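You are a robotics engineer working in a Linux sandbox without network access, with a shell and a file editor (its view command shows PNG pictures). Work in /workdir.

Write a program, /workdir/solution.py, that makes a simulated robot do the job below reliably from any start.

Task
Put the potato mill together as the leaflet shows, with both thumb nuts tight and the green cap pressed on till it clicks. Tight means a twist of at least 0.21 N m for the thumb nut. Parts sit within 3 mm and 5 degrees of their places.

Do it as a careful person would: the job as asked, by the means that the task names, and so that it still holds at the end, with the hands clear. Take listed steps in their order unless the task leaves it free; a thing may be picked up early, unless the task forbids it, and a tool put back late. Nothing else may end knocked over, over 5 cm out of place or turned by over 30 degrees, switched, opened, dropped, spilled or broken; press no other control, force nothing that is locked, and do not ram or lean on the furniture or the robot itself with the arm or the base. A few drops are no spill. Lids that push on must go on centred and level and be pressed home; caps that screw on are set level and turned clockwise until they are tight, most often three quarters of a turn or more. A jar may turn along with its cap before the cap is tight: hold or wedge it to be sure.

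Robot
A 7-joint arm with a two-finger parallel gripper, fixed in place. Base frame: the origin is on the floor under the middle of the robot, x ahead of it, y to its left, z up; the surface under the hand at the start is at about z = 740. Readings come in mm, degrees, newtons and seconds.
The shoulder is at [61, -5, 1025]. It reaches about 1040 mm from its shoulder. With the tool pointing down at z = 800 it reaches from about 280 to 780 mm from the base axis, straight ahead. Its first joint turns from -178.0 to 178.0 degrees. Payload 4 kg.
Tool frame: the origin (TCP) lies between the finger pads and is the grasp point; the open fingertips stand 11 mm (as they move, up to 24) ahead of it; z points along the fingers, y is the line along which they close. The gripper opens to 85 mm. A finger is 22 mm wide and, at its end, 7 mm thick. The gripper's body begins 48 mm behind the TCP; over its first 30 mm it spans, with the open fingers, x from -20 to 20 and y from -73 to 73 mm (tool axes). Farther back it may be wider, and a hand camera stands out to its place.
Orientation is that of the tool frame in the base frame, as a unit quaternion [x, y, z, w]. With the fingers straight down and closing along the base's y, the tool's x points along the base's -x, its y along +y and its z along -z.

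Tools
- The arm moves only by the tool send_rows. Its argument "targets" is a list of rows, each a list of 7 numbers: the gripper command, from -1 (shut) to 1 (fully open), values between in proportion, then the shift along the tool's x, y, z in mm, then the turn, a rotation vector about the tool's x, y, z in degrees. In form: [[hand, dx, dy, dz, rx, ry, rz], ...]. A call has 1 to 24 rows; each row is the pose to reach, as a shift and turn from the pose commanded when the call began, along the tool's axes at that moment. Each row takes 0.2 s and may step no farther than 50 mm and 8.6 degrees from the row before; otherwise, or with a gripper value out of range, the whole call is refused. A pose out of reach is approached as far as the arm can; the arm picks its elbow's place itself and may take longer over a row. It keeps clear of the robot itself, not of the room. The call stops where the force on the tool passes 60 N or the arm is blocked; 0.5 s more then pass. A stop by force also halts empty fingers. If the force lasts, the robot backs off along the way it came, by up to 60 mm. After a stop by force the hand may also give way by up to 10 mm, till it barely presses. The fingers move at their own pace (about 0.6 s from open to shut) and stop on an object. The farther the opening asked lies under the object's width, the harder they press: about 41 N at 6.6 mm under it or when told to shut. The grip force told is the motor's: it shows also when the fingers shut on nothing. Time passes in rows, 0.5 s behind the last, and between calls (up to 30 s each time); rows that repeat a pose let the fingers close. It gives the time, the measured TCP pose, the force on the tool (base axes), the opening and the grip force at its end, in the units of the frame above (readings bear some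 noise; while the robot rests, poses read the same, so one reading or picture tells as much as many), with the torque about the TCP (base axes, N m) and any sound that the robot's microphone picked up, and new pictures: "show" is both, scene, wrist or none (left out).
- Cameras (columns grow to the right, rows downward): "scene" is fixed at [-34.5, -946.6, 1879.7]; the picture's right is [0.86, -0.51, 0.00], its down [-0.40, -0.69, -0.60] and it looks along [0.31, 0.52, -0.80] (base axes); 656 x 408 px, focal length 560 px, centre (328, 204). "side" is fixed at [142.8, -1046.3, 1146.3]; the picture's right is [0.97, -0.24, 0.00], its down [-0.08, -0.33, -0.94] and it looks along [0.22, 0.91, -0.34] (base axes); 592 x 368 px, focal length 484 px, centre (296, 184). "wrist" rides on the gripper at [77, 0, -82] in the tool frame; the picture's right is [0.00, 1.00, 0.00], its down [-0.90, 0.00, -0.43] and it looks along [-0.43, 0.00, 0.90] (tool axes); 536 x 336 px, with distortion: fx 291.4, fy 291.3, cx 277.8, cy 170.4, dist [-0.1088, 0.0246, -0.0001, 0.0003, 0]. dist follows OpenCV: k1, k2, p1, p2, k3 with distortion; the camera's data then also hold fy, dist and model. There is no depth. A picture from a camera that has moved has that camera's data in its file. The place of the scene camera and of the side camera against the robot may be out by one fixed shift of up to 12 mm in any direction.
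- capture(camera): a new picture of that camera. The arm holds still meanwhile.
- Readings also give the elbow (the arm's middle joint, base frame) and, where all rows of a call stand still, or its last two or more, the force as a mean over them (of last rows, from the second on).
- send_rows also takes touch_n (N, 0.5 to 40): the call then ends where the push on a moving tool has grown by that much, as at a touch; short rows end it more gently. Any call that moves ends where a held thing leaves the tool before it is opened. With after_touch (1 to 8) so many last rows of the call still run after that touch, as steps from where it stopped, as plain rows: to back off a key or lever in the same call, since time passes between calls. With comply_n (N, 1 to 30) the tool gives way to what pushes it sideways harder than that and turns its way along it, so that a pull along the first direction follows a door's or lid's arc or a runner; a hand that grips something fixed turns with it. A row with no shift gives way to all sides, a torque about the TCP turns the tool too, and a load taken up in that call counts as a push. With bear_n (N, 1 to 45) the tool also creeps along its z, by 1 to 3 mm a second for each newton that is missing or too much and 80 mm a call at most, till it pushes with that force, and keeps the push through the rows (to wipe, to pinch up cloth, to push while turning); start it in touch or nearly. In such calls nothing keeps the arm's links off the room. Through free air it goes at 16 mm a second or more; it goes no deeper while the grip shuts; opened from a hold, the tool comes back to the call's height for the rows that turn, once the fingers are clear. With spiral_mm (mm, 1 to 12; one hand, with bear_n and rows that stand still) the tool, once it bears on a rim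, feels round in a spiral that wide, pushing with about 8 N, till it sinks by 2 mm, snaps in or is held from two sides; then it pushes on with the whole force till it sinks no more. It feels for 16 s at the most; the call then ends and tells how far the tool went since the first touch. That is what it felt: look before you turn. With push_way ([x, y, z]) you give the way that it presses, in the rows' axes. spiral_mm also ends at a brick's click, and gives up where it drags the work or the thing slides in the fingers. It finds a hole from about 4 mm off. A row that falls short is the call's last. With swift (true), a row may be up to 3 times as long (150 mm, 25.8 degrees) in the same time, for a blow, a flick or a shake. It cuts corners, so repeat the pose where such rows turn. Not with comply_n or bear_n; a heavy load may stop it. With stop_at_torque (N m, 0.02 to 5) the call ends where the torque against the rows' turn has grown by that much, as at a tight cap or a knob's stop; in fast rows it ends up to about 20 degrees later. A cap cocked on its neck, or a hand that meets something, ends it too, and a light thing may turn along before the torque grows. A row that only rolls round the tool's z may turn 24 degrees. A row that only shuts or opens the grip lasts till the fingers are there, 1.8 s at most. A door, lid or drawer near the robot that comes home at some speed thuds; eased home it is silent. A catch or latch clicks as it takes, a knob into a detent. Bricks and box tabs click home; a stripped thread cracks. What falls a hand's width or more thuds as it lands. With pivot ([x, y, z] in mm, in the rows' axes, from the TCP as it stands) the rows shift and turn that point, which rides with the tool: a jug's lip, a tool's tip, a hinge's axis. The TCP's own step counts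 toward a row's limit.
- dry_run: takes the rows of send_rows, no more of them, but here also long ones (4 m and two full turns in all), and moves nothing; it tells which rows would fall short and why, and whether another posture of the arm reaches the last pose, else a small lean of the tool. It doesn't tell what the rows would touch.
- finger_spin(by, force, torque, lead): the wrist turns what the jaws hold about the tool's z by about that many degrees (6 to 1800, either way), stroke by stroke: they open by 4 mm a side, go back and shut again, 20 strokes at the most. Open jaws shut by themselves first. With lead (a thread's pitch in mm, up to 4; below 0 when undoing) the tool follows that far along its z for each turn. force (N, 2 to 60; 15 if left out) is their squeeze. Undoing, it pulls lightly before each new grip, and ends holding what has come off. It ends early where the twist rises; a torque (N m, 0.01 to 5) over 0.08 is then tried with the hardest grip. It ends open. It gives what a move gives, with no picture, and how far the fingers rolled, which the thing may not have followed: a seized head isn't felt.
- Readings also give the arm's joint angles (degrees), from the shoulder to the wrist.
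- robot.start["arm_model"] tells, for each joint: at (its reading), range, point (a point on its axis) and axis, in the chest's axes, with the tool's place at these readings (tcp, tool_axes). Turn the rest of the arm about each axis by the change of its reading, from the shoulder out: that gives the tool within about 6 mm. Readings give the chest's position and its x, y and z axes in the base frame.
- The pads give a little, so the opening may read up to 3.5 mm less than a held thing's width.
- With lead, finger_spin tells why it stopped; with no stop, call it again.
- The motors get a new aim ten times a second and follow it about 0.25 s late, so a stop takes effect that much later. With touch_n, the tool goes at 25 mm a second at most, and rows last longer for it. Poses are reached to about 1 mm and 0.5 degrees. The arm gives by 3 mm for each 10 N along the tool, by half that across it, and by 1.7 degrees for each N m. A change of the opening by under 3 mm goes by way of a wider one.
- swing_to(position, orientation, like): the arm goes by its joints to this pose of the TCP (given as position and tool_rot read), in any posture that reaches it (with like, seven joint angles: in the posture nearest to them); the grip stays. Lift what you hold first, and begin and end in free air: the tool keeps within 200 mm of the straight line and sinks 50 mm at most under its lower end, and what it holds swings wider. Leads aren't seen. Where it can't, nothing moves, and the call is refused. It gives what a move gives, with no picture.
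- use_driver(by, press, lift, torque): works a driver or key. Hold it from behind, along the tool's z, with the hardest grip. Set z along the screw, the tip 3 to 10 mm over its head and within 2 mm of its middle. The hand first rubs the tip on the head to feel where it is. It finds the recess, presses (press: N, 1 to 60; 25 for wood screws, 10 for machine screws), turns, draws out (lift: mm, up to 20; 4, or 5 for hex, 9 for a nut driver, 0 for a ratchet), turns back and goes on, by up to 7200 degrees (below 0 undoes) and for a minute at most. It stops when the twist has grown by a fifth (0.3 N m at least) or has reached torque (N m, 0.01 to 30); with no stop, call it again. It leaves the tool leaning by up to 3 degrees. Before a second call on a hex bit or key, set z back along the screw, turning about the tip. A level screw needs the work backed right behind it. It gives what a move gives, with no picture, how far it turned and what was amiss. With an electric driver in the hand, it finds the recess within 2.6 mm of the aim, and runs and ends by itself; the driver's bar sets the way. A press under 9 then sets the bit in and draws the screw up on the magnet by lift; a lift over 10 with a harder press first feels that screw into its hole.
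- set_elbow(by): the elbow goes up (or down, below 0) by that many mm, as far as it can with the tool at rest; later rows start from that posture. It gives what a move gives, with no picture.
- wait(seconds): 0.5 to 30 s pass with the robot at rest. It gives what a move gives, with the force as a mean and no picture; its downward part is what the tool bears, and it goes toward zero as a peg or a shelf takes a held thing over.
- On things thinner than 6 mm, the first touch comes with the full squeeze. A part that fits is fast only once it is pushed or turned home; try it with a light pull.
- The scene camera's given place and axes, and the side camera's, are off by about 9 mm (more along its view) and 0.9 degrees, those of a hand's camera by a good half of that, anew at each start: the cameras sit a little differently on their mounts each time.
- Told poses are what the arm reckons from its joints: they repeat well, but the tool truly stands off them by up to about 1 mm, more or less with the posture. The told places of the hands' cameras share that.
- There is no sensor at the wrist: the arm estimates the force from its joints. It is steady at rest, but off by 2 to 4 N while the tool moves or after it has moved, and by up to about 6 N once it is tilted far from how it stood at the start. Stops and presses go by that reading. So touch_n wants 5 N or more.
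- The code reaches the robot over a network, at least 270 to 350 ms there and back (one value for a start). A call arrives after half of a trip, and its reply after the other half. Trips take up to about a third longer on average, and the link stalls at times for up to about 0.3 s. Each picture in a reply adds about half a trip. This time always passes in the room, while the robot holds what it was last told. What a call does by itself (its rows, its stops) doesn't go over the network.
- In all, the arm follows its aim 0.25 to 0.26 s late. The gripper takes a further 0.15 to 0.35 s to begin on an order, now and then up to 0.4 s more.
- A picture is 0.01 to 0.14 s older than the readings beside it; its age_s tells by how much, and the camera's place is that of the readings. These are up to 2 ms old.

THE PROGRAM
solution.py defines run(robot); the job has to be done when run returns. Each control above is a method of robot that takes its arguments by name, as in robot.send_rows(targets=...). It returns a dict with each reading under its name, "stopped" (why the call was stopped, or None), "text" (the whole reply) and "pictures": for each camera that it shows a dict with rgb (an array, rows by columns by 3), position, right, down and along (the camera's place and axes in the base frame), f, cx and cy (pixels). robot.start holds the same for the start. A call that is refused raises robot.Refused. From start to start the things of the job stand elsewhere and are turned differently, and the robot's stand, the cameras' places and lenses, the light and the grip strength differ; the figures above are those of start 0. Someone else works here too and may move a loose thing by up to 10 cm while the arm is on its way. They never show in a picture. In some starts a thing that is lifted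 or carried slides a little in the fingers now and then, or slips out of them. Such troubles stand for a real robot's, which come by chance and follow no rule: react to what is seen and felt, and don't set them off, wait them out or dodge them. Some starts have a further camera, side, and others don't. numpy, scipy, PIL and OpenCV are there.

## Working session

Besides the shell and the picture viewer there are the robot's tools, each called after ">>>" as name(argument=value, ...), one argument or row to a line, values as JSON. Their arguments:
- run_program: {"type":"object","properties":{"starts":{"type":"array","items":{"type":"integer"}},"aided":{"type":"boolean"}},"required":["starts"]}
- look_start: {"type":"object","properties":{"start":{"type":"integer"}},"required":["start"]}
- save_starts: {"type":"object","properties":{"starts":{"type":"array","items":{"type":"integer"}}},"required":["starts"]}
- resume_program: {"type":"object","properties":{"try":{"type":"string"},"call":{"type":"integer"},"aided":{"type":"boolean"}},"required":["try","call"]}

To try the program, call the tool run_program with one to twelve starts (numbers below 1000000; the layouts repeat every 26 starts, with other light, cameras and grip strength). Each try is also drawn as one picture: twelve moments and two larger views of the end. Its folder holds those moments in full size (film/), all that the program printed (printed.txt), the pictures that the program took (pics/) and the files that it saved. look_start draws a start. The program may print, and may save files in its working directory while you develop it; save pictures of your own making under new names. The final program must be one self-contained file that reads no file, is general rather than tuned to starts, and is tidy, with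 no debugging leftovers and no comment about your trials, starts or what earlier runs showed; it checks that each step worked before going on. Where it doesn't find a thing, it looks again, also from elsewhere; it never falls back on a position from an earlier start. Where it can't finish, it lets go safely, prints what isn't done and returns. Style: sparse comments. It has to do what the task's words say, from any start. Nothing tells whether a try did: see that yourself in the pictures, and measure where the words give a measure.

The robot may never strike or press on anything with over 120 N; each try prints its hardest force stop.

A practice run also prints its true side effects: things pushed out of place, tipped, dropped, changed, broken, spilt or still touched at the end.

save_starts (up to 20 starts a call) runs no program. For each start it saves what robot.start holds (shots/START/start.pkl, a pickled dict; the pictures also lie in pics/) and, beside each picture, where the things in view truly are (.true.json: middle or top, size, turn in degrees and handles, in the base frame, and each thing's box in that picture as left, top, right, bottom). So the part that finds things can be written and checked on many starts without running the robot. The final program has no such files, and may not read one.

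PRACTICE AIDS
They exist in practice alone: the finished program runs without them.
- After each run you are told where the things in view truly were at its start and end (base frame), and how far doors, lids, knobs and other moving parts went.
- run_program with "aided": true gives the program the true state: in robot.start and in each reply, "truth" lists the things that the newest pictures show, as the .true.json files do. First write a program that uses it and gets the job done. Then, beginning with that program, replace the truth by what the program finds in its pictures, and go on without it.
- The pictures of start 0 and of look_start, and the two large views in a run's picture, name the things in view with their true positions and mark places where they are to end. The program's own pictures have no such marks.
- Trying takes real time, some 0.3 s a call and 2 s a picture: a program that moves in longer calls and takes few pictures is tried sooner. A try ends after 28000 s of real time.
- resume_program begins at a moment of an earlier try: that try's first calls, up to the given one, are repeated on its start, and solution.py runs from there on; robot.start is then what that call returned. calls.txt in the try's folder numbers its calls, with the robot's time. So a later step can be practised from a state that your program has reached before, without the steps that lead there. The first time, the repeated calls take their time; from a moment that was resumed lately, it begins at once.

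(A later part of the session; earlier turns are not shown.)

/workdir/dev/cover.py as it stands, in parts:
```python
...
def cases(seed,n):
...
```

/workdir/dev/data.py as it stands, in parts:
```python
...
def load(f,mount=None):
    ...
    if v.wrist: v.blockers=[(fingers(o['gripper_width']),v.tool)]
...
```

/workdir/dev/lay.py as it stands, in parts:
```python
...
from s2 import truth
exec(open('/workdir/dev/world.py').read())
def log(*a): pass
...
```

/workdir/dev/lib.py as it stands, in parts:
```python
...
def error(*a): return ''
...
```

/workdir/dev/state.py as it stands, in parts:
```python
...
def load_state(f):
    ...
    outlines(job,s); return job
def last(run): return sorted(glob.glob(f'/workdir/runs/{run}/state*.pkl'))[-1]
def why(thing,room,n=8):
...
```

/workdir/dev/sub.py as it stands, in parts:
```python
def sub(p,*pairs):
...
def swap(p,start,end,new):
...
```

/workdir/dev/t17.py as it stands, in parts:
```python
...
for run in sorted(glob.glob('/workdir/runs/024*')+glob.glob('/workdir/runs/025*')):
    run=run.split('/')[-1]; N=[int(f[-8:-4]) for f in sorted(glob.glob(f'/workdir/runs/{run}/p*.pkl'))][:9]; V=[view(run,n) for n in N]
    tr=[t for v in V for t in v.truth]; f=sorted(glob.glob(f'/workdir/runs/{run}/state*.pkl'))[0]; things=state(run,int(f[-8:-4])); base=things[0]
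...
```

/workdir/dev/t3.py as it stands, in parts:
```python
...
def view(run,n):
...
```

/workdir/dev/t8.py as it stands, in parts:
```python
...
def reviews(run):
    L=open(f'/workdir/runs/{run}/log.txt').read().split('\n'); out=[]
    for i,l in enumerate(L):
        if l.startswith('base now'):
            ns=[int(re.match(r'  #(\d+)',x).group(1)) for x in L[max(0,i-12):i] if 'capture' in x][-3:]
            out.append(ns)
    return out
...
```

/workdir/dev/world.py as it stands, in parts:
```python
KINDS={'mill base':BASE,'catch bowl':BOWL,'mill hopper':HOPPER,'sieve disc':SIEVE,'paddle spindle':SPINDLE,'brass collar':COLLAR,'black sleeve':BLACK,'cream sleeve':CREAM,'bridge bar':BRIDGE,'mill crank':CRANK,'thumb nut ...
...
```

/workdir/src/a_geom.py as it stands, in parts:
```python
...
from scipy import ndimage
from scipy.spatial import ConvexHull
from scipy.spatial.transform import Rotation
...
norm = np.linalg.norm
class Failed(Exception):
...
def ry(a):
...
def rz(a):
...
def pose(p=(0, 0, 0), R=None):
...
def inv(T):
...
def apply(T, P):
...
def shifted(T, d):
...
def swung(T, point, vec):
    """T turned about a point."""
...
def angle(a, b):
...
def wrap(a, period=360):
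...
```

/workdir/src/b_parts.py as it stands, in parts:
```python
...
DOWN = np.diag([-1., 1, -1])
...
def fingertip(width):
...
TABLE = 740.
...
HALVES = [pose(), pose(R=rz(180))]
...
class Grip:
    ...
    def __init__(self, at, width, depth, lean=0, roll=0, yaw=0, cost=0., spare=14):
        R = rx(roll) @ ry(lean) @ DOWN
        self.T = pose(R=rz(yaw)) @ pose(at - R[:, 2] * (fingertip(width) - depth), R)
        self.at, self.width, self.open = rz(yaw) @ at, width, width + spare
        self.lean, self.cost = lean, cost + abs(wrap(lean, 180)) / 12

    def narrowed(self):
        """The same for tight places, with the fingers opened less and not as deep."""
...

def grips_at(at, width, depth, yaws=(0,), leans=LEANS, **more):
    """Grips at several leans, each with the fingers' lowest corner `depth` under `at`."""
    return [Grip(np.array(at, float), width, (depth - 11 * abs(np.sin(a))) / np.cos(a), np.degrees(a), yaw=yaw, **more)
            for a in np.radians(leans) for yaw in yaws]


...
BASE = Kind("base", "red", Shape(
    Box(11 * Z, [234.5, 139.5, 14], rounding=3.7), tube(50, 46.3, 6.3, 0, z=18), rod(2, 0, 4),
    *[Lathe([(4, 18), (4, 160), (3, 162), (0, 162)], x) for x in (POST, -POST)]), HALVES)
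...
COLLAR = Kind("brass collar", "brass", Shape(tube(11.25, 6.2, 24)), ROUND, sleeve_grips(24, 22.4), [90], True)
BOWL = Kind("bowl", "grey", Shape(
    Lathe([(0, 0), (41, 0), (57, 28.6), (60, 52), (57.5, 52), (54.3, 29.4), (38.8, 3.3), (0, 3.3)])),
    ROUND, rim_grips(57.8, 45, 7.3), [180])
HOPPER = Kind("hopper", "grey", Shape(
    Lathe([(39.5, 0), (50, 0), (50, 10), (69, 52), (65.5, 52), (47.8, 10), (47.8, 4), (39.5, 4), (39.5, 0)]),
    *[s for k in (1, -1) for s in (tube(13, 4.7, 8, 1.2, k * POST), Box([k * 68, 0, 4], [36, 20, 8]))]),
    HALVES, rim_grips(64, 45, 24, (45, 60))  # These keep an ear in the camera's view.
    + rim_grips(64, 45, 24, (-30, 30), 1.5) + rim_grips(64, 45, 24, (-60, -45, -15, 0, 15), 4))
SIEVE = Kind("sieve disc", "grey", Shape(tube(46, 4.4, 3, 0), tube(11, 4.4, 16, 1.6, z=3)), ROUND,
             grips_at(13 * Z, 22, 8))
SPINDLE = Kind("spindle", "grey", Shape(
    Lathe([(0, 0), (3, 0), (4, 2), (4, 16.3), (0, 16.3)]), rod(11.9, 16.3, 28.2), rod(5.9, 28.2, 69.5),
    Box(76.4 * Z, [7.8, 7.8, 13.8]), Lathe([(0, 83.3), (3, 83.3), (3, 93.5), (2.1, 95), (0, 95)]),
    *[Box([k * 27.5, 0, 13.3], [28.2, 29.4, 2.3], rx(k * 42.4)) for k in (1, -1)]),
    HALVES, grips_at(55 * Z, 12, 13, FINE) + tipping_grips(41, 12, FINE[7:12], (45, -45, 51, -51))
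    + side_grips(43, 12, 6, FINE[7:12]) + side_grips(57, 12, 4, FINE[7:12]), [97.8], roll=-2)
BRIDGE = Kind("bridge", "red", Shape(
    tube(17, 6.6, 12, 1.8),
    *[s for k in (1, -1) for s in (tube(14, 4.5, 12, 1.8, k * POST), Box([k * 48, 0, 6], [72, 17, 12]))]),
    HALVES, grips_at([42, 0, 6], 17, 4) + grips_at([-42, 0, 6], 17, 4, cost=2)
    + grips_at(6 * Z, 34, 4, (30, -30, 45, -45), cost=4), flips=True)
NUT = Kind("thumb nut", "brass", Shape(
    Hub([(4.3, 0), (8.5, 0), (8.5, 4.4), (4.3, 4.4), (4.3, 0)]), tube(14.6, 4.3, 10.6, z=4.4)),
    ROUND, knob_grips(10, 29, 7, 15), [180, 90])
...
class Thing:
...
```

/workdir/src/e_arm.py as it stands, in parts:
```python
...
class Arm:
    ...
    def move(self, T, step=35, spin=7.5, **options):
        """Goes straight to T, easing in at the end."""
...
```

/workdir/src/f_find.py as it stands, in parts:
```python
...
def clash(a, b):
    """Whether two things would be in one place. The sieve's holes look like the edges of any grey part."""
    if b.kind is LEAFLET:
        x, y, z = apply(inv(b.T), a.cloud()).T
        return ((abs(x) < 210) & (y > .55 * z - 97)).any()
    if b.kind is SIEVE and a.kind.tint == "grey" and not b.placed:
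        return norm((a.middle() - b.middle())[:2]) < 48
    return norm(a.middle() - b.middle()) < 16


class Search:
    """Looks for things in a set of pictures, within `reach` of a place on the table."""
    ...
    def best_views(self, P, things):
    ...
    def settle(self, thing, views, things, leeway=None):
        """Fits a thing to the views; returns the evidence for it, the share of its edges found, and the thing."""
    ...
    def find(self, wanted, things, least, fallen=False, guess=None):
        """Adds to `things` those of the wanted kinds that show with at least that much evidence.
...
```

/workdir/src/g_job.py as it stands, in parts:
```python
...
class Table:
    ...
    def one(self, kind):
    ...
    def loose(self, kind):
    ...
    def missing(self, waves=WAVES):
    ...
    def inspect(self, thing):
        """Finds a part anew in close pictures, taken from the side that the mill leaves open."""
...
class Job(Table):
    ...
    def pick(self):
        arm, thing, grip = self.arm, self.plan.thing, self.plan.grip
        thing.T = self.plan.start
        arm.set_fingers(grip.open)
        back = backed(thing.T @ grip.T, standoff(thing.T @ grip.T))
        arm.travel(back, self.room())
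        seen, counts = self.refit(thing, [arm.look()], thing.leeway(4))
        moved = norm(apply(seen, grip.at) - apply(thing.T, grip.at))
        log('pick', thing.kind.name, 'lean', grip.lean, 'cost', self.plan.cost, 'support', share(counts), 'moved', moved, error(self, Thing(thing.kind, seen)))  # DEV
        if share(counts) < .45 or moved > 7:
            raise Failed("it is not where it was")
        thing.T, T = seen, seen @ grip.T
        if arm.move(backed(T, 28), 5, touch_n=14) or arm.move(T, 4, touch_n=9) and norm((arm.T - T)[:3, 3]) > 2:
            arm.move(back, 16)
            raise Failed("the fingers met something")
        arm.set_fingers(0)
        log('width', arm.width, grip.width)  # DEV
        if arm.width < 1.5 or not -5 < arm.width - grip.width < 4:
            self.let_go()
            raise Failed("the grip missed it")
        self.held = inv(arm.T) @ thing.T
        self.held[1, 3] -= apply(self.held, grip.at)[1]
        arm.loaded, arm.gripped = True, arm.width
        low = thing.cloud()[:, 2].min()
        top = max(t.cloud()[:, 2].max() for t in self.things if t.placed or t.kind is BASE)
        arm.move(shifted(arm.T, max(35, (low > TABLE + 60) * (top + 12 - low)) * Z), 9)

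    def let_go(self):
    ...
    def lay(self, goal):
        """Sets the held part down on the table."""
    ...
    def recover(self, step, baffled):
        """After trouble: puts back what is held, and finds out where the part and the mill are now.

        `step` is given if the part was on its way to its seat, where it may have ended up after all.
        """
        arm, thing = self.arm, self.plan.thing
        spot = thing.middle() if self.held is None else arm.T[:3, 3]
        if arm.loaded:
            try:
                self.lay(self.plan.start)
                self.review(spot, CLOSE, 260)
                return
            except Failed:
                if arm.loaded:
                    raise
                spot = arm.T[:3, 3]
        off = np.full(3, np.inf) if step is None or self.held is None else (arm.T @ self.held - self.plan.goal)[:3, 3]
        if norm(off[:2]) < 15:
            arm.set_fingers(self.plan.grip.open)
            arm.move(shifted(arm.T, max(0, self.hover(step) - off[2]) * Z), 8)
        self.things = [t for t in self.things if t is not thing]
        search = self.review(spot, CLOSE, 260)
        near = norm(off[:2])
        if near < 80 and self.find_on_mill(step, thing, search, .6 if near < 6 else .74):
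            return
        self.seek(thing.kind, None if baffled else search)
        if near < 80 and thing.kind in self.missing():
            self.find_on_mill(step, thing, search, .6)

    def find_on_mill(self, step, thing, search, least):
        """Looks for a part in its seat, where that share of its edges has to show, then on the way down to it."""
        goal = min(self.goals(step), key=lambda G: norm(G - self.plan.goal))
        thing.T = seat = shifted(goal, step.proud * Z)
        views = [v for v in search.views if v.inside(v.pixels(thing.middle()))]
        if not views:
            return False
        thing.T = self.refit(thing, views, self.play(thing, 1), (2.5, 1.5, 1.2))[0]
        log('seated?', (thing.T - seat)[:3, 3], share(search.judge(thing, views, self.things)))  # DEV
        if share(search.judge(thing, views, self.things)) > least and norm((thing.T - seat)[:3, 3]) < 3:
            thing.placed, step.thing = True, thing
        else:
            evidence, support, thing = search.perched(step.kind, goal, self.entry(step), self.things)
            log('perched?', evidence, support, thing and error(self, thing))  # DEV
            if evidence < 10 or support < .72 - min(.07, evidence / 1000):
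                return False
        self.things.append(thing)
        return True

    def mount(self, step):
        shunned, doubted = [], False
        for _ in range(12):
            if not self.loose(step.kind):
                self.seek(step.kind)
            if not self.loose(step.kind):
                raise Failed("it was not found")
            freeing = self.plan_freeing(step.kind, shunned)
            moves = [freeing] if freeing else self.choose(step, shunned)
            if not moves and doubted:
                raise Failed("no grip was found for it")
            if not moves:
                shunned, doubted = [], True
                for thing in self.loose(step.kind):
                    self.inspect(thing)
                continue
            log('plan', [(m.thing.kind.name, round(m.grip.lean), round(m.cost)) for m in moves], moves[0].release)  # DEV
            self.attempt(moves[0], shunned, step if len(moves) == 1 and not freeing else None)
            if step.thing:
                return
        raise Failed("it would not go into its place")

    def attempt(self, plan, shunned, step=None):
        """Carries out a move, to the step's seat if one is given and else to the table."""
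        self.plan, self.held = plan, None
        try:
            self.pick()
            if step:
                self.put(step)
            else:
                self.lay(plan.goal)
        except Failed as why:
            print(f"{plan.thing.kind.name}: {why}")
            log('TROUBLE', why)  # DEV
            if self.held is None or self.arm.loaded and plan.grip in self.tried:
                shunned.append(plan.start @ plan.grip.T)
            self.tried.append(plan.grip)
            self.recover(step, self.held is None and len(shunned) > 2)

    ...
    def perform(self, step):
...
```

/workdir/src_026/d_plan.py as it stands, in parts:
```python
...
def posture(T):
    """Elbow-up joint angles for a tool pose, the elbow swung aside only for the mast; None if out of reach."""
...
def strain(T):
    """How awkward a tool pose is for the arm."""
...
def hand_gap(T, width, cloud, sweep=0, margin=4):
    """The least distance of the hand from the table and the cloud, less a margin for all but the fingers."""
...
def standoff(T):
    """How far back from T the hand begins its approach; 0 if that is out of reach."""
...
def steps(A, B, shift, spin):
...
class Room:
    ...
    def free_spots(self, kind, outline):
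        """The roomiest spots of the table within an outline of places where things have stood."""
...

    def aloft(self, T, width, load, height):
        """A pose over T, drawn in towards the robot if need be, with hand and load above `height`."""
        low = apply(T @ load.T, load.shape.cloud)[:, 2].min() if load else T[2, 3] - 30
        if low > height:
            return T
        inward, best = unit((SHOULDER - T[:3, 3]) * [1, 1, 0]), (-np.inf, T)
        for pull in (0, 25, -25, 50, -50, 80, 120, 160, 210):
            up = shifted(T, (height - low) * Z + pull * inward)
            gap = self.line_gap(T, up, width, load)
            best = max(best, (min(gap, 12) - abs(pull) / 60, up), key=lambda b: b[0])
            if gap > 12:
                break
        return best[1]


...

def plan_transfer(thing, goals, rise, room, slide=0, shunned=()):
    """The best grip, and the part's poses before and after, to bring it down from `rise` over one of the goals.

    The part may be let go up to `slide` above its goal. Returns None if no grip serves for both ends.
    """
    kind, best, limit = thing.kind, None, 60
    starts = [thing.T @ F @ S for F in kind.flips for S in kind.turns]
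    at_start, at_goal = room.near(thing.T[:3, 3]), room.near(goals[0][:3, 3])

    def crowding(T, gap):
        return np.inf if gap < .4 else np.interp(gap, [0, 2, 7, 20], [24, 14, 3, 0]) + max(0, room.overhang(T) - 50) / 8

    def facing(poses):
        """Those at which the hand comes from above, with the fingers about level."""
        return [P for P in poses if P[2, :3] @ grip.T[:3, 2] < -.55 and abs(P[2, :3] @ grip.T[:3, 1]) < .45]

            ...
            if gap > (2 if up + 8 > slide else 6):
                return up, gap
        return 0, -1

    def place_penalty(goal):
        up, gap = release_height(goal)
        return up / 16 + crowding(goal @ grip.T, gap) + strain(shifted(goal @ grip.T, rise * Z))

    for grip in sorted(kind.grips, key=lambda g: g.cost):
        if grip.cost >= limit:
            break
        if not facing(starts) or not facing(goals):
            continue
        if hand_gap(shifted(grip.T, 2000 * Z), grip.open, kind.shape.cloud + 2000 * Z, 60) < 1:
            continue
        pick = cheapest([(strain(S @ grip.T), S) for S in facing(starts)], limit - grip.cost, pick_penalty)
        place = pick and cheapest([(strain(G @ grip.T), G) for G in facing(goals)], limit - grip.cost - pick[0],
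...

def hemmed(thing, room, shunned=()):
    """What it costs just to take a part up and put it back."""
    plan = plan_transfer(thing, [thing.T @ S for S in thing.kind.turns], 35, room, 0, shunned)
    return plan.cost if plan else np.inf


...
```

```bash
cd /workdir; export OMP_NUM_THREADS=1 OPENBLAS_NUM_THREADS=1; cat > /tmp/e.py <<'E'
import sys; sys.path.insert(0,'/workdir/dev')
from sub import *
p='src/f_find.py'
sub(p,('(y > .55 * z - 97)).any()','(y > .55 * z - 95)).mean() > .08'),
('''    return norm(a.middle() - b.middle()) < 16
''','''    return norm(a.middle() - b.middle()) < 16 and not (b.kind is HOPPER and b.placed)
'''))
p='src/b_parts.py'
sub(p,('''        self.lean, self.cost = lean, cost + abs(wrap(lean, 180)) / 12
''','''        self.lean, self.cost = lean, cost + abs(wrap(lean, 180)) / 12
        self.least = max(1.5, width - 5)
'''),('''def grips_at(''','''class Pinch:
    """A makeshift grip, in which the part may turn as the fingers shut."""

    def __init__(self, T, width, cost):
        self.T, self.at, self.width, self.open, self.least, self.cost = T, T[:3, 3], width, width + 7, 3, cost
        self.lean = 0  # DEV


def grips_at('''))
p='src/d_plan.py'
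sub(p,('''def plan_transfer(thing, goals, rise, room, slide=0, shunned=()):''','''def plan_transfer(thing, goals, rise, room, slide=0, shunned=(), pinches=None):'''),
('''    starts = [thing.T @ F @ S for F in kind.flips for S in kind.turns]
''','''    starts = [thing.T] if pinches else [thing.T @ F @ S for F in kind.flips for S in kind.turns]
'''),('''sorted(kind.grips, key=lambda g: g.cost):''','''sorted(pinches or kind.grips, key=lambda g: g.cost):'''),
('''def hemmed(''','''def pinches_of(thing, room):
    """Whatever grips fit on opposite sides of a part where it lies."""
    cloud, middle = thing.cloud(), thing.middle()
    close = room.cloud[norm(room.cloud - middle, axis=1) < 75][::2]
    leans = [(lean, way) for lean in range(0, 55, 9) for way in range(0, 360, 15 if lean > 9 else 30 if lean else 360)]
    for (lean, way), spin in itertools.product(leans, range(0, 180, 12)):
        R = rz(way) @ ry(lean) @ rz(spin - way) @ DOWN
        Q = (cloud - middle) @ R
        for x in np.arange(-2, 3) * max(4, np.ptp(Q[:, 0]) / 7) if abs(R[2, 1]) < .45 else ():
            P = Q[abs(Q[:, 0] - x) < 9]
            low, high = P[:, 1].min(initial=0), P[:, 1].max(initial=0)
            sides = P[P[:, 1] < low + .9], P[P[:, 1] > high - .9]
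            if not 7 < high - low < 60 or not all(map(len, sides)):
                continue
            A, B = (S[S[:, 2] < S[:, 2].min() + 4] for S in sides)
            skew = norm(A[:, None, ::2] - B[:, ::2], axis=2).min() / (high - low)
            depth = max(A[:, 2].min(), B[:, 2].min()) + 3 - fingertip(high - low)
            T = pose(middle + R @ [x, (low + high) / 2, depth], R)
            if skew < .4 and hand_gap(T, high - low + 7, close, 40, 1) > .4:
                cost = (high - low - min(np.ptp(thing.shape.cloud, axis=0))) / 3 + 15 * skew + abs(x) / 6 + lean / 18
                yield from (Pinch(inv(thing.T) @ T @ S, high - low, max(cost, 0)) for S in HALVES)


def plan_rescue(thing, spots, room, shunned):
    """A move that takes a part from a tight or far place to a free spot, whichever way up it is."""
    pinches = list(pinches_of(thing, room))
    for spot in spots if pinches else ():
        down = shifted(thing.T, spot - np.r_[thing.middle()[:2], thing.cloud()[:, 2].min()])
        plan = plan_transfer(thing, [swung(down, spot, a * Z) for a in range(0, 360, 20)], 35, room, 0, shunned, pinches)
        if plan:
            return plan


def hemmed('''),
('''    def aloft(self''','''    def way_out(self, T, width, load, height):
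        """The pose `height` over T, or as far back along the hand as it takes to get clear of things."""
        near = self.near(T[:3, 3])
        tree, back = KDTree(near), T[:3, 2] * [1, 1, 0] / T[2, 2]

        def worth(slant):
            path = steps(T, shifted(T, height * (Z + slant * back)), 8, 1)
            if posture(path[-1]) is None:
                return -99
            gap = min(tree.query(apply(P @ load.T, load.shape.cloud))[0].min() for P in path)
            return min(gap, 4) + min(3, *(hand_gap(P, width, near, 0, 1) for P in path)) - 2 * slant

        return shifted(T, height * (Z + max((0, .5, 1, 1.5), key=worth) * back))

    def aloft(self'''))
sub('src/a_geom.py',('import ConvexHull','import ConvexHull, KDTree'))
p='src/g_job.py'
sub(p,('''        if arm.width < 1.5 or not -5 < arm.width - grip.width < 4:''','''        if not grip.least < arm.width < grip.width + 4:'''),
('''        arm.loaded, arm.gripped = True, arm.width
''','''        arm.loaded, arm.gripped = True, min(arm.width, grip.least + 6)
'''),
('''        arm.move(shifted(arm.T, max(35, (low > TABLE + 60) * (top + 12 - low)) * Z), 9)
''','''        height = max(35, (low > TABLE + 60) * (top + 12 - low))
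        arm.move(self.room(thing).way_out(arm.T, arm.width, Thing(thing.kind, self.held), height), 9)
'''),
('''            if not moves and doubted:
                raise Failed("no grip was found for it")
''','''            if not moves and doubted:
                self.rescue(step.kind, shunned)
                doubted = False
                continue
'''),
('''    def attempt(self''','''    def rescue(self, kind, shunned):
        for thing in self.loose(kind):
            room = self.room(thing)
            plan = plan_rescue(thing, room.free_spots(kind, self.surface), room, shunned)
            if plan:
                log('rescue', kind.name, plan.cost, plan.grip.width, angle((plan.start @ plan.grip.T)[:3, 2], -Z))  # DEV
                return self.attempt(plan, shunned)
        raise Failed("no grip was found for it")

    def attempt(self'''),
('''                self.lay(plan.goal)
        except''','''                self.lay(plan.goal)
            if isinstance(plan.grip, Pinch):
                self.inspect(plan.thing)
        except'''))
E
python /tmp/e.py; cat > dev/rough.py <<'E'
from state import *
def test(job,t):
    room=job.room(t); t0=time.time(); p=plan_rescue(t,room.free_spots(t.kind,job.surface),room,[])
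    if not p: return None,round(time.time()-t0)
    T=p.start@p.grip.T; low=t.cloud()[:,2].min(); h=max(35,(low>TABLE+60)*(TABLE+190-low)); E=room.way_out(T,p.grip.width,Thing(t.kind,inv(p.grip.T)),h)
    return 'cost',round(p.cost),'grip',round(p.grip.cost),'w',round(p.grip.width),'lean',round(angle(T[:3,2],-Z)),'gap',round(hand_gap(T,p.grip.open,room.near(T[:3,3]),60,1),1),'out',(E-T)[:3,3].round().tolist(),'t',round(time.time()-t0)
if __name__=='__main__':
  for run,k in (('026_start1',NUT),('026_start9',NUT),('026_start3',COLLAR),('026_start5',BRIDGE),('026_start20',SPINDLE),('025_start7',COLLAR)):
    job=load_state(last(run)); t=job.loose(k)[-1]; print(run,*test(job,t),flush=True)
E
python dev/rough.py
```

```text
026_start1 None 14
026_start9 None 13
026_start3 cost 16 grip 4 w 26 lean 9 gap 3.3 out [0.0, 0.0, 106.0] t 12
026_start5 None 1
026_start20 cost 18 grip 12 w 46 lean 36 gap 10.7 out [0.0, 0.0, 35.0] t 1
025_start7 cost 12 grip 9 w 26 lean 27 gap 8.7 out [0.0, 0.0, 35.0] t 6
```

```bash
cd /workdir; export OMP_NUM_THREADS=1 OPENBLAS_NUM_THREADS=1; cat > /tmp/e.py <<'E'
import sys; sys.path.insert(0,'/workdir/dev')
from sub import *
p='src/d_plan.py'
swap(p,'def pinches_of(','def plan_rescue(','''def straddle(P):
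    """Where fingers that close along y meet the points P: their middle, gap and depth, and how askew that is."""
    low, high = P[:, 1].min(), P[:, 1].max()
    A, B = (S[S[:, 2] < S[:, 2].min() + 4] for S in (P[P[:, 1] < low + .9], P[P[:, 1] > high - .9]))
    skew = norm(A[:, None, ::2] - B[:, ::2], axis=2).min() / (high - low + .1)
    return (low + high) / 2, high - low, max(A[:, 2].min(), B[:, 2].min()), skew


def pinches_of(thing, room):
    """Whatever grips fit on opposite sides of a part where it lies."""
    cloud, middle = thing.cloud(), thing.middle()
    close = room.cloud[norm(room.cloud - middle, axis=1) < 50 + 2 * thing.shape.radius][::2]
    leans = [(lean, way) for lean in range(0, 55, 9) for way in range(0, 360, 15 if lean > 9 else 30 if lean else 360)]
    for (lean, way), spin in itertools.product(leans, range(0, 180, 12)):
        R = rz(way) @ ry(lean) @ rz(spin - way) @ DOWN
        Q = (cloud - middle) @ R
        for x in np.arange(-3, 4) * max(4, np.ptp(Q[:, 0]) / 7):
            P = Q[abs(Q[:, 0] - x) < 9]
            if abs(R[2, 1]) > .45 or len(P) < 25 or x < Q[:, 0].min() + 3 or x > Q[:, 0].max() - 3:
                continue
            y, width, depth, skew = straddle(P)
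            T = pose(middle + R @ [x, y, depth + 2.5 - fingertip(min(width, 85))], R)
            if 7 < width < 60 and skew < .45 and hand_gap(T, width + 7, close, 40, 1) > .4:
                cost = width / 3 + 15 * skew + abs(x) / 6 + lean / 18 - 4
                yield from (Pinch(inv(thing.T) @ T @ S, width, cost) for S in HALVES)


''')
E
python /tmp/e.py; python dev/rough.py; cat > /tmp/x.py <<'E'
import sys; sys.path.insert(0,'/workdir/dev')
from cover import *
from rough import test
C=cases(1,150); bad=fixed=0
for i,(f,job,step,t,where,tilt) in enumerate(C):
    if hemmed(t,job.room(t))>99:
        r=test(job,t); bad+=1; fixed+=r[0] is not None; print(i,t.kind.name,where,tilt,apply(inv(job.one(BASE).T),t.middle()).round(),*r,flush=True)
print(bad,fixed)
E
timeout 500 python /tmp/x.py
```

```text
026_start1 None 19
026_start9 None 17
026_start3 cost 19 grip 7 w 26 lean 9 gap 3.3 out [0.0, 0.0, 106.0] t 15
026_start5 None 28
026_start20 cost 17 grip 14 w 32 lean 36 gap 24.9 out [0.0, 0.0, 35.0] t 3
025_start7 cost 15 grip 12 w 26 lean 27 gap 8.9 out [0.0, 0.0, 35.0] t 10
4 thumb nut plate 0 [ 88. -52.  26.] cost 43 grip 11 w 30 lean 54 gap 1.5 out [21.0, -12.0, 35.0] t 18
8 brass collar plate 90 [-86.  42.  30.] cost 12 grip 8 w 26 lean 36 gap 8.4 out [0.0, 0.0, 35.0] t 12
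18 cream sleeve plate 90 [83. 20. 28.] None 17
20 cream sleeve table 90 [-97. -93.  10.] cost 10 grip 7 w 20 lean 0 gap 9.3 out [0.0, 0.0, 35.0] t 9
23 cap hopper 180 [  3. -37.  95.] cost 16 grip 5 w 19 lean 18 gap 5.2 out [0.0, 0.0, 105.0] t 11
26 black sleeve plate 90 [86. 15. 28.] cost 18 grip 8 w 20 lean 36 gap 5.9 out [0.0, 0.0, 35.0] t 7
27 thumb nut plate 180 [ 40. -65.  26.] cost 23 grip 8 w 29 lean 36 gap 2.3 out [12.0, 3.0, 35.0] t 19
32 cap hopper 0 [-5. 25. 95.] cost 23 grip 5 w 20 lean 18 gap 4.8 out [0.0, -17.0, 105.0] t 13
33 cream sleeve plate 90 [101.  27.  28.] cost 11 grip 8 w 21 lean 27 gap 9.7 out [0.0, 0.0, 35.0] t 13
47 cream sleeve plate 90 [ 53. -56.  28.] cost 14 grip 8 w 20 lean 27 gap 8.0 out [13.0, -23.0, 35.0] t 17
65 brass collar plate 90 [-94.  27.  30.] cost 13 grip 9 w 25 lean 36 gap 6.9 out [0.0, 0.0, 35.0] t 11
76 cream sleeve plate 0 [ 76. -21.  45.] None 5
79 cream sleeve plate 90 [-55. -32.  28.] None 19
80 thumb nut plate 90 [ 80. -23.  32.] cost 25 grip 11 w 31 lean 36 gap 3.1 out [6.0, -11.0, 35.0] t 10
82 thumb nut plate 90 [111.  46.  33.] cost 16 grip 10 w 27 lean 18 gap 8.7 out [0.0, 0.0, 35.0] t 10
85 sieve disc plate 0 [-69.   9.  29.] None 1
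87 cream sleeve plate 0 [ 45. -61.  44.] cost 13 grip 8 w 20 lean 36 gap 6.5 out [0.0, 0.0, 35.0] t 5
88 cream sleeve plate 90 [-50. -63.  28.] None 15
92 cap hopper 180 [-10. -30.  94.] cost 22 grip 6 w 20 lean 18 gap 2.4 out [4.0, -16.0, 105.0] t 12
101 crank table 90 [ 113. -102.   12.] cost 12 grip 10 w 25 lean 18 gap 15.2 out [0.0, 0.0, 35.0] t 12
106 black sleeve table 90 [-241. -227.   10.] None 5
107 cream sleeve plate 90 [ 88. -37.  28.] cost 43 grip 9 w 22 lean 9 gap 1.6 out [0.0, 0.0, 35.0] t 14
108 black sleeve table 90 [ 68. 122.  10.] cost 17 grip 12 w 23 lean 36 gap 6.9 out [-9.0, 9.0, 35.0] t 6
110 cap plate 90 [88. 37. 27.] cost 15 grip 8 w 24 lean 36 gap 6.5 out [0.0, 0.0, 35.0] t 10
111 cap hopper 0 [ -3. -32.  94.] cost 26 grip 5 w 20 lean 18 gap 4.3 out [0.0, 0.0, 105.0] t 14
121 black sleeve table 90 [139.   4.  10.] cost 12 grip 9 w 24 lean 18 gap 10.7 out [0.0, 0.0, 35.0] t 5
123 cap plate 0 [75. 16. 27.] None 9
130 cream sleeve plate 90 [-71.  33.  28.] cost 19 grip 8 w 21 lean 27 gap 3.9 out [-13.0, 13.0, 35.0] t 18
Still running in the background as job /tmp/bash_jobs.1000/2b174f92a3cd (pid 11922).
```

```bash
cd /workdir; export OMP_NUM_THREADS=1 OPENBLAS_NUM_THREADS=1; kill -- -$(cat /tmp/bash_jobs.1000/2b174f92a3cd/pid) 2>/dev/null; cat > /tmp/x.py <<'E'
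import sys; sys.path.insert(0,'/workdir/dev')
from rough import *
job=load_state(last('026_start5')); t=job.loose(BRIDGE)[0]; room=job.room(t); P=list(pinches_of(t,room)); print(len(P), room.free_spots(BRIDGE,job.surface))
near=room.near(t.middle()); out=[]
for g in P:
    T=t.T@g.T; out.append((round(g.cost),round(g.width),g.at.round().tolist(),round(hand_gap(T,g.open,near,60),1),round(hand_gap(T,g.open,near,60,1),1),round(strain(T),1),standoff(T),round(hand_gap(shifted(g.T,2000*Z),g.open,t.shape.cloud+2000*Z,60),1),round(T[2,1],2),round(T[2,2],2)))
for o in sorted(out,key=lambda o:-o[4])[:14]: print(*o)
E
python /tmp/x.py
```

```text
164 []
16 40 [91.0, -9.0, 32.0] 17.9 19.6 inf 0 -1.0 0.0 -1.0
20 44 [86.0, -8.0, 29.0] 11.9 14.9 inf 0 -0.6 -0.1 -0.99
18 35 [93.0, -6.0, 32.0] 11.8 13.5 3.2 60 -0.6 0.0 -1.0
19 45 [-90.0, -8.0, 29.0] 10.5 13.5 inf 0 -0.9 -0.12 -0.99
18 35 [96.0, -10.0, 27.0] 12.6 12.6 2.7 60 0.3 -0.0 -0.99
19 36 [91.0, -5.0, 31.0] 9.5 12.5 inf 0 -0.3 -0.08 -0.99
19 36 [94.0, -10.0, 28.0] 9.4 12.4 3.0 60 0.3 -0.08 -0.99
19 36 [94.0, -10.0, 28.0] 9.4 12.4 0.2 60 0.3 0.08 -0.99
18 35 [96.0, -10.0, 27.0] 9.2 12.2 0.2 60 0.3 0.0 -0.99
17 35 [-92.0, -4.0, 33.0] 8.3 11.3 inf 0 -0.7 0.0 -0.99
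19 31 [97.0, -7.0, 32.0] 11.0 11.0 2.0 60 0.7 -0.03 -0.99
19 31 [97.0, -7.0, 32.0] 11.0 11.0 0.4 60 0.7 0.03 -0.99
22 28 [-107.0, -4.0, 29.0] 7.4 10.4 1.3 60 3.5 0.02 -0.89
22 28 [-107.0, -4.0, 29.0] 7.4 10.4 2.8 60 3.5 -0.02 -0.89
```

```bash
cd /workdir; export OMP_NUM_THREADS=1 OPENBLAS_NUM_THREADS=1; cat > /tmp/e.py <<'E'
import sys; sys.path.insert(0,'/workdir/dev')
from sub import *
p='src/d_plan.py'
sub(p,('''            return min(gap, 4) + min(3, *(hand_gap(P, width, near, 0, 1) for P in path)) - 2 * slant
''','''            return np.clip(gap, 2.5, 5) + min(0, *(hand_gap(P, width, near, 0, 1) for P in path)) - 1.5 * slant
'''))
p='src/g_job.py'
sub(p,('''        if near < 80 and thing.kind in self.missing():
            self.find_on_mill(step, thing, search, .6)
''','''        if near < 80 and thing.kind in self.missing():
            self.find_on_mill(step, thing, search, .6)
        self.check_mill(search)

    def check_mill(self, search):
        """Takes the last step back if a falling part has knocked its part out of the seat."""
        for step in [s for s in self.steps if s.done and s.kind is not NUT][-1:]:
            thing = Thing(step.kind, step.thing.T)
            others = [t for t in self.things if t is not step.thing]
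            views = search.best_views(thing.middle() + 10 * Z, [t for t in others if not t.placed])
            if len(views) > 1 and step.kind in (BOWL, SIEVE, SPINDLE) and search.settle(thing, views, others)[1] < .35:
                if not search.find([step.kind], others, 15, True) and norm(others[-1].middle() - step.thing.middle()) > 12:
                    log('knocked out', step.kind.name, error(self, others[-1]))  # DEV
                    self.things, step.thing, step.done = others, None, False
'''),('''        for _ in range(12):
            if not self.loose(step.kind):
                self.seek''','''        for _ in range(12):
            for earlier in self.steps[:self.steps.index(step)]:
                if not earlier.done:
                    self.perform(earlier)
            if not self.loose(step.kind):
                self.seek'''))
E
python /tmp/e.py; cat > /tmp/x.py <<'E'
import sys; sys.path.insert(0,'/workdir/dev')
from t16 import *
from state import *
import lib
lib.log=print
def after(run,mark,k=3,which=0):
    L=open(f'/workdir/runs/{run}/log.txt').read(); i=[m.start() for m in re.finditer(mark,L)][which]; n0=int(re.findall(r'#(\d+)',L[i:])[0])
    N=[int(f[-8:-4]) for f in sorted(glob.glob(f'/workdir/runs/{run}/p*.pkl')) if int(f[-8:-4])>n0][:k]
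    return n0,[view(run,n) for n in N]
for run,mark in (('026_start19','DROP hopper'),('026_start20','DROP hopper'),('025_start15','DROP hopper'),('025_start15','DROP spindle'),('026_start12','DROP spindle'),('026_start14','DROP cream'),('026_start17','DROP hopper')):
    n0,V=after(run,mark); job=load_state([f for f in sorted(glob.glob(f'/workdir/runs/{run}/state*.pkl')) if int(f[-8:-4])<=n0][-1])
    for s in job.steps: s.done=s.thing is not None
    step=[s for s in job.steps if s.done][-1]; S=Search(V,V[0].tool[:3,3],260)
    k=next(s for s in job.steps if not s.done).kind; job.things=[t for t in job.things if t.kind is not k]; S.find([k],job.things,7,True)
    others=[t for t in job.things if t is not step.thing]; views=S.best_views(step.thing.middle()+10*Z,[t for t in others if not t.placed])
    print(run,step.kind.name,len(views),views and S.settle(Thing(step.kind,step.thing.T),views,others)[:2],[(x['centre'],x['tilt']) for x in V[1].truth if KINDS.get(x['name']) is step.kind],flush=True)
    job.check_mill(S)
E
python /tmp/x.py
```

```text
026_start19 bowl 3 (np.float64(-69.91569010416667), np.float64(0.09959161931818182)) [([212.0, 618.0, 780.0], 23)]
knocked out bowl 
026_start20 bowl 3 (np.float64(59.379427083333326), np.float64(0.7214325327932098)) [([195.0, 551.0, 784.0], 0)]
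025_start15 bowl 3 (np.float64(74.93333333333334), np.float64(0.7767988252569751)) [([188.0, 544.0, 784.0], 0)]
025_start15 sieve disc 3 (np.float64(44.26666666666666), np.float64(0.8566978193146417)) [([190.0, 545.0, 831.0], 0)]
026_start12 sieve disc 3 (np.float64(37.56666666666666), np.float64(0.7962382445141066)) [([517.0, -141.0, 831.0], 0)]
026_start14 spindle 3 (np.float64(27.688333333333333), np.float64(0.7849150435142975)) [([84.0, 603.0, 873.0], 0)]
026_start17 bowl 3 (np.float64(54.633333333333326), np.float64(0.7053712480252765)) [([175.0, 653.0, 784.0], 0)]
```

```bash
cd /workdir; export OMP_NUM_THREADS=1 OPENBLAS_NUM_THREADS=1; cat > /tmp/e.py <<'E'
import sys; sys.path.insert(0,'/workdir/dev')
from sub import *
p='src/g_job.py'
swap(p,'    def check_mill(self','    def find_on_mill(','''    def check_mill(self, search):
        """Takes the last step back if a falling part has knocked that step's part out of its seat."""
        done = [s for s in self.steps if s.done]
        if done and done[-1].kind in (BOWL, SIEVE, SPINDLE):
            step, others = done[-1], [t for t in self.things if t is not done[-1].thing]
            views = search.best_views(step.thing.middle() + 10 * Z, [t for t in others if not t.placed])
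            evidence, support, _ = search.settle(Thing(step.kind, step.thing.T), views, others) if views else (0, 1, None)
            if evidence < -15 and support < .3:
                log('knocked out', step.kind.name, evidence, support)  # DEV
                self.things, step.thing, step.done = others, None, False

''')
E
python /tmp/e.py; cat > dev/shares.py <<'E'
import sys,glob,re,collections,numpy as np
D=collections.defaultdict(list)
for r in sys.argv[1:]:
    kind=None
    for l in open(r+'/log.txt'):
        if l.startswith('====='): kind=' '.join(l.split()[1:-2])
        if l.startswith('placed '): D['placed',kind].append((float(l.split()[1]),r[5:]))
        if l.startswith('pick '): D['pick',l[5:].split(' lean')[0]].append((float(l.split('support ')[1].split()[0]),r[5:]))
        if l.startswith('in hand '): D['hand',kind].append((float(l.split()[3]),r[5:]))
for k in sorted(D,key=str):
    v=sorted(D[k]); print(*k,len(v),'med',v[len(v)//2][0],*[f'{a}:{b.replace("_start","/")}' for a,b in v[:5]])
E
python dev/shares.py runs/02[3456]*
```

```text
hand black sleeve 202 med 0.74 0.31:026/20 0.51:025/48 0.53:025/48 0.54:023/26 0.54:026/14
hand bowl 96 med 0.62 0.44:023/44 0.48:023/32 0.48:023/34 0.5:023/32 0.5:023/34
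hand brass collar 72 med 0.84 0.68:024/40 0.72:023/26 0.73:023/26 0.74:023/41 0.74:024/29
hand bridge 62 med 0.88 0.74:025/48 0.75:025/48 0.82:023/27 0.83:026/1 0.83:026/19
hand cap 52 med 0.68 0.44:026/19 0.47:024/40 0.47:026/19 0.57:023/37 0.57:024/40
hand crank 50 med 0.76 0.51:024/45 0.6:023/27 0.61:024/38 0.61:024/38 0.63:023/41
hand cream sleeve 158 med 0.88 0.71:023/37 0.72:024/35 0.75:024/28 0.75:024/28 0.75:024/29
hand hopper 107 med 0.84 0.42:023/34 0.47:023/37 0.48:023/41 0.48:023/41 0.51:023/42
hand sieve disc 85 med 0.77 0.63:023/26 0.64:026/19 0.67:025/48 0.7:024/38 0.7:024/45
hand spindle 86 med 0.76 0.55:024/36 0.56:025/48 0.57:024/36 0.59:023/37 0.61:026/14
hand thumb nut 125 med 0.84 0.67:024/33 0.67:025/4 0.68:025/4 0.7:025/4 0.71:025/4
hand None 7 med 0.73 0.63:026/5 0.69:025/49 0.7:026/23 0.73:023/31 0.74:023/39
pick black sleeve 110 med 0.87 0.53:026/20 0.7:024/35 0.72:026/17 0.73:026/17 0.73:026/20
pick bowl 56 med 0.66 0.15:026/23 0.41:023/34 0.53:025/48 0.55:023/34 0.58:026/5
pick brass collar 46 med 0.86 0.65:026/1 0.69:023/26 0.73:024/40 0.73:026/13 0.74:024/28
pick bridge 37 med 0.92 0.79:023/37 0.85:026/1 0.87:023/31 0.88:023/42 0.88:025/51
pick cap 31 med 0.74 0.65:024/28 0.65:024/38 0.65:025/49 0.66:025/48 0.67:026/23
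pick crank 25 med 0.77 0.57:024/45 0.64:023/34 0.68:026/19 0.69:024/36 0.7:023/37
pick cream sleeve 89 med 0.85 0.62:025/47 0.69:024/29 0.7:023/39 0.71:024/28 0.74:024/35
pick hopper 61 med 0.78 0.11:024/38 0.13:023/44 0.16:025/4 0.17:024/33 0.65:023/26
pick sieve disc 75 med 0.79 0.25:023/31 0.41:026/17 0.42:026/17 0.43:026/17 0.43:026/17
pick spindle 54 med 0.8 0.58:026/14 0.65:024/36 0.69:024/28 0.71:026/14 0.71:026/14
pick thumb nut 81 med 0.84 0.49:025/4 0.63:026/9 0.73:025/48 0.76:024/45 0.77:023/26
placed black sleeve 95 med 0.86 0.7:026/23 0.71:023/42 0.71:024/28 0.72:024/45 0.73:026/9
placed bowl 48 med 0.73 0.4:026/12 0.54:024/32 0.54:025/49 0.58:023/26 0.63:025/7
placed brass collar 35 med 0.82 0.41:025/15 0.67:024/28 0.69:023/32 0.73:023/26 0.74:023/37
placed bridge 31 med 0.85 0.73:026/19 0.8:026/1 0.82:024/28 0.82:024/29 0.82:025/47
placed crank 24 med 0.71 0.59:024/38 0.62:023/34 0.64:024/43 0.65:023/27 0.65:025/47
placed cream sleeve 77 med 0.88 0.71:024/45 0.71:025/48 0.72:024/28 0.73:024/29 0.73:026/19
placed hopper 47 med 0.83 0.34:023/33 0.42:023/30 0.55:026/19 0.72:025/48 0.78:024/28
placed sieve disc 42 med 0.73 0.59:026/19 0.65:026/1 0.65:026/13 0.67:024/32 0.67:024/33
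placed spindle 39 med 0.8 0.59:025/48 0.64:026/19 0.71:026/14 0.72:023/39 0.74:024/38
placed thumb nut 109 med 0.85 0.3:025/4 0.45:025/4 0.55:025/48 0.69:023/26 0.7:024/28
```

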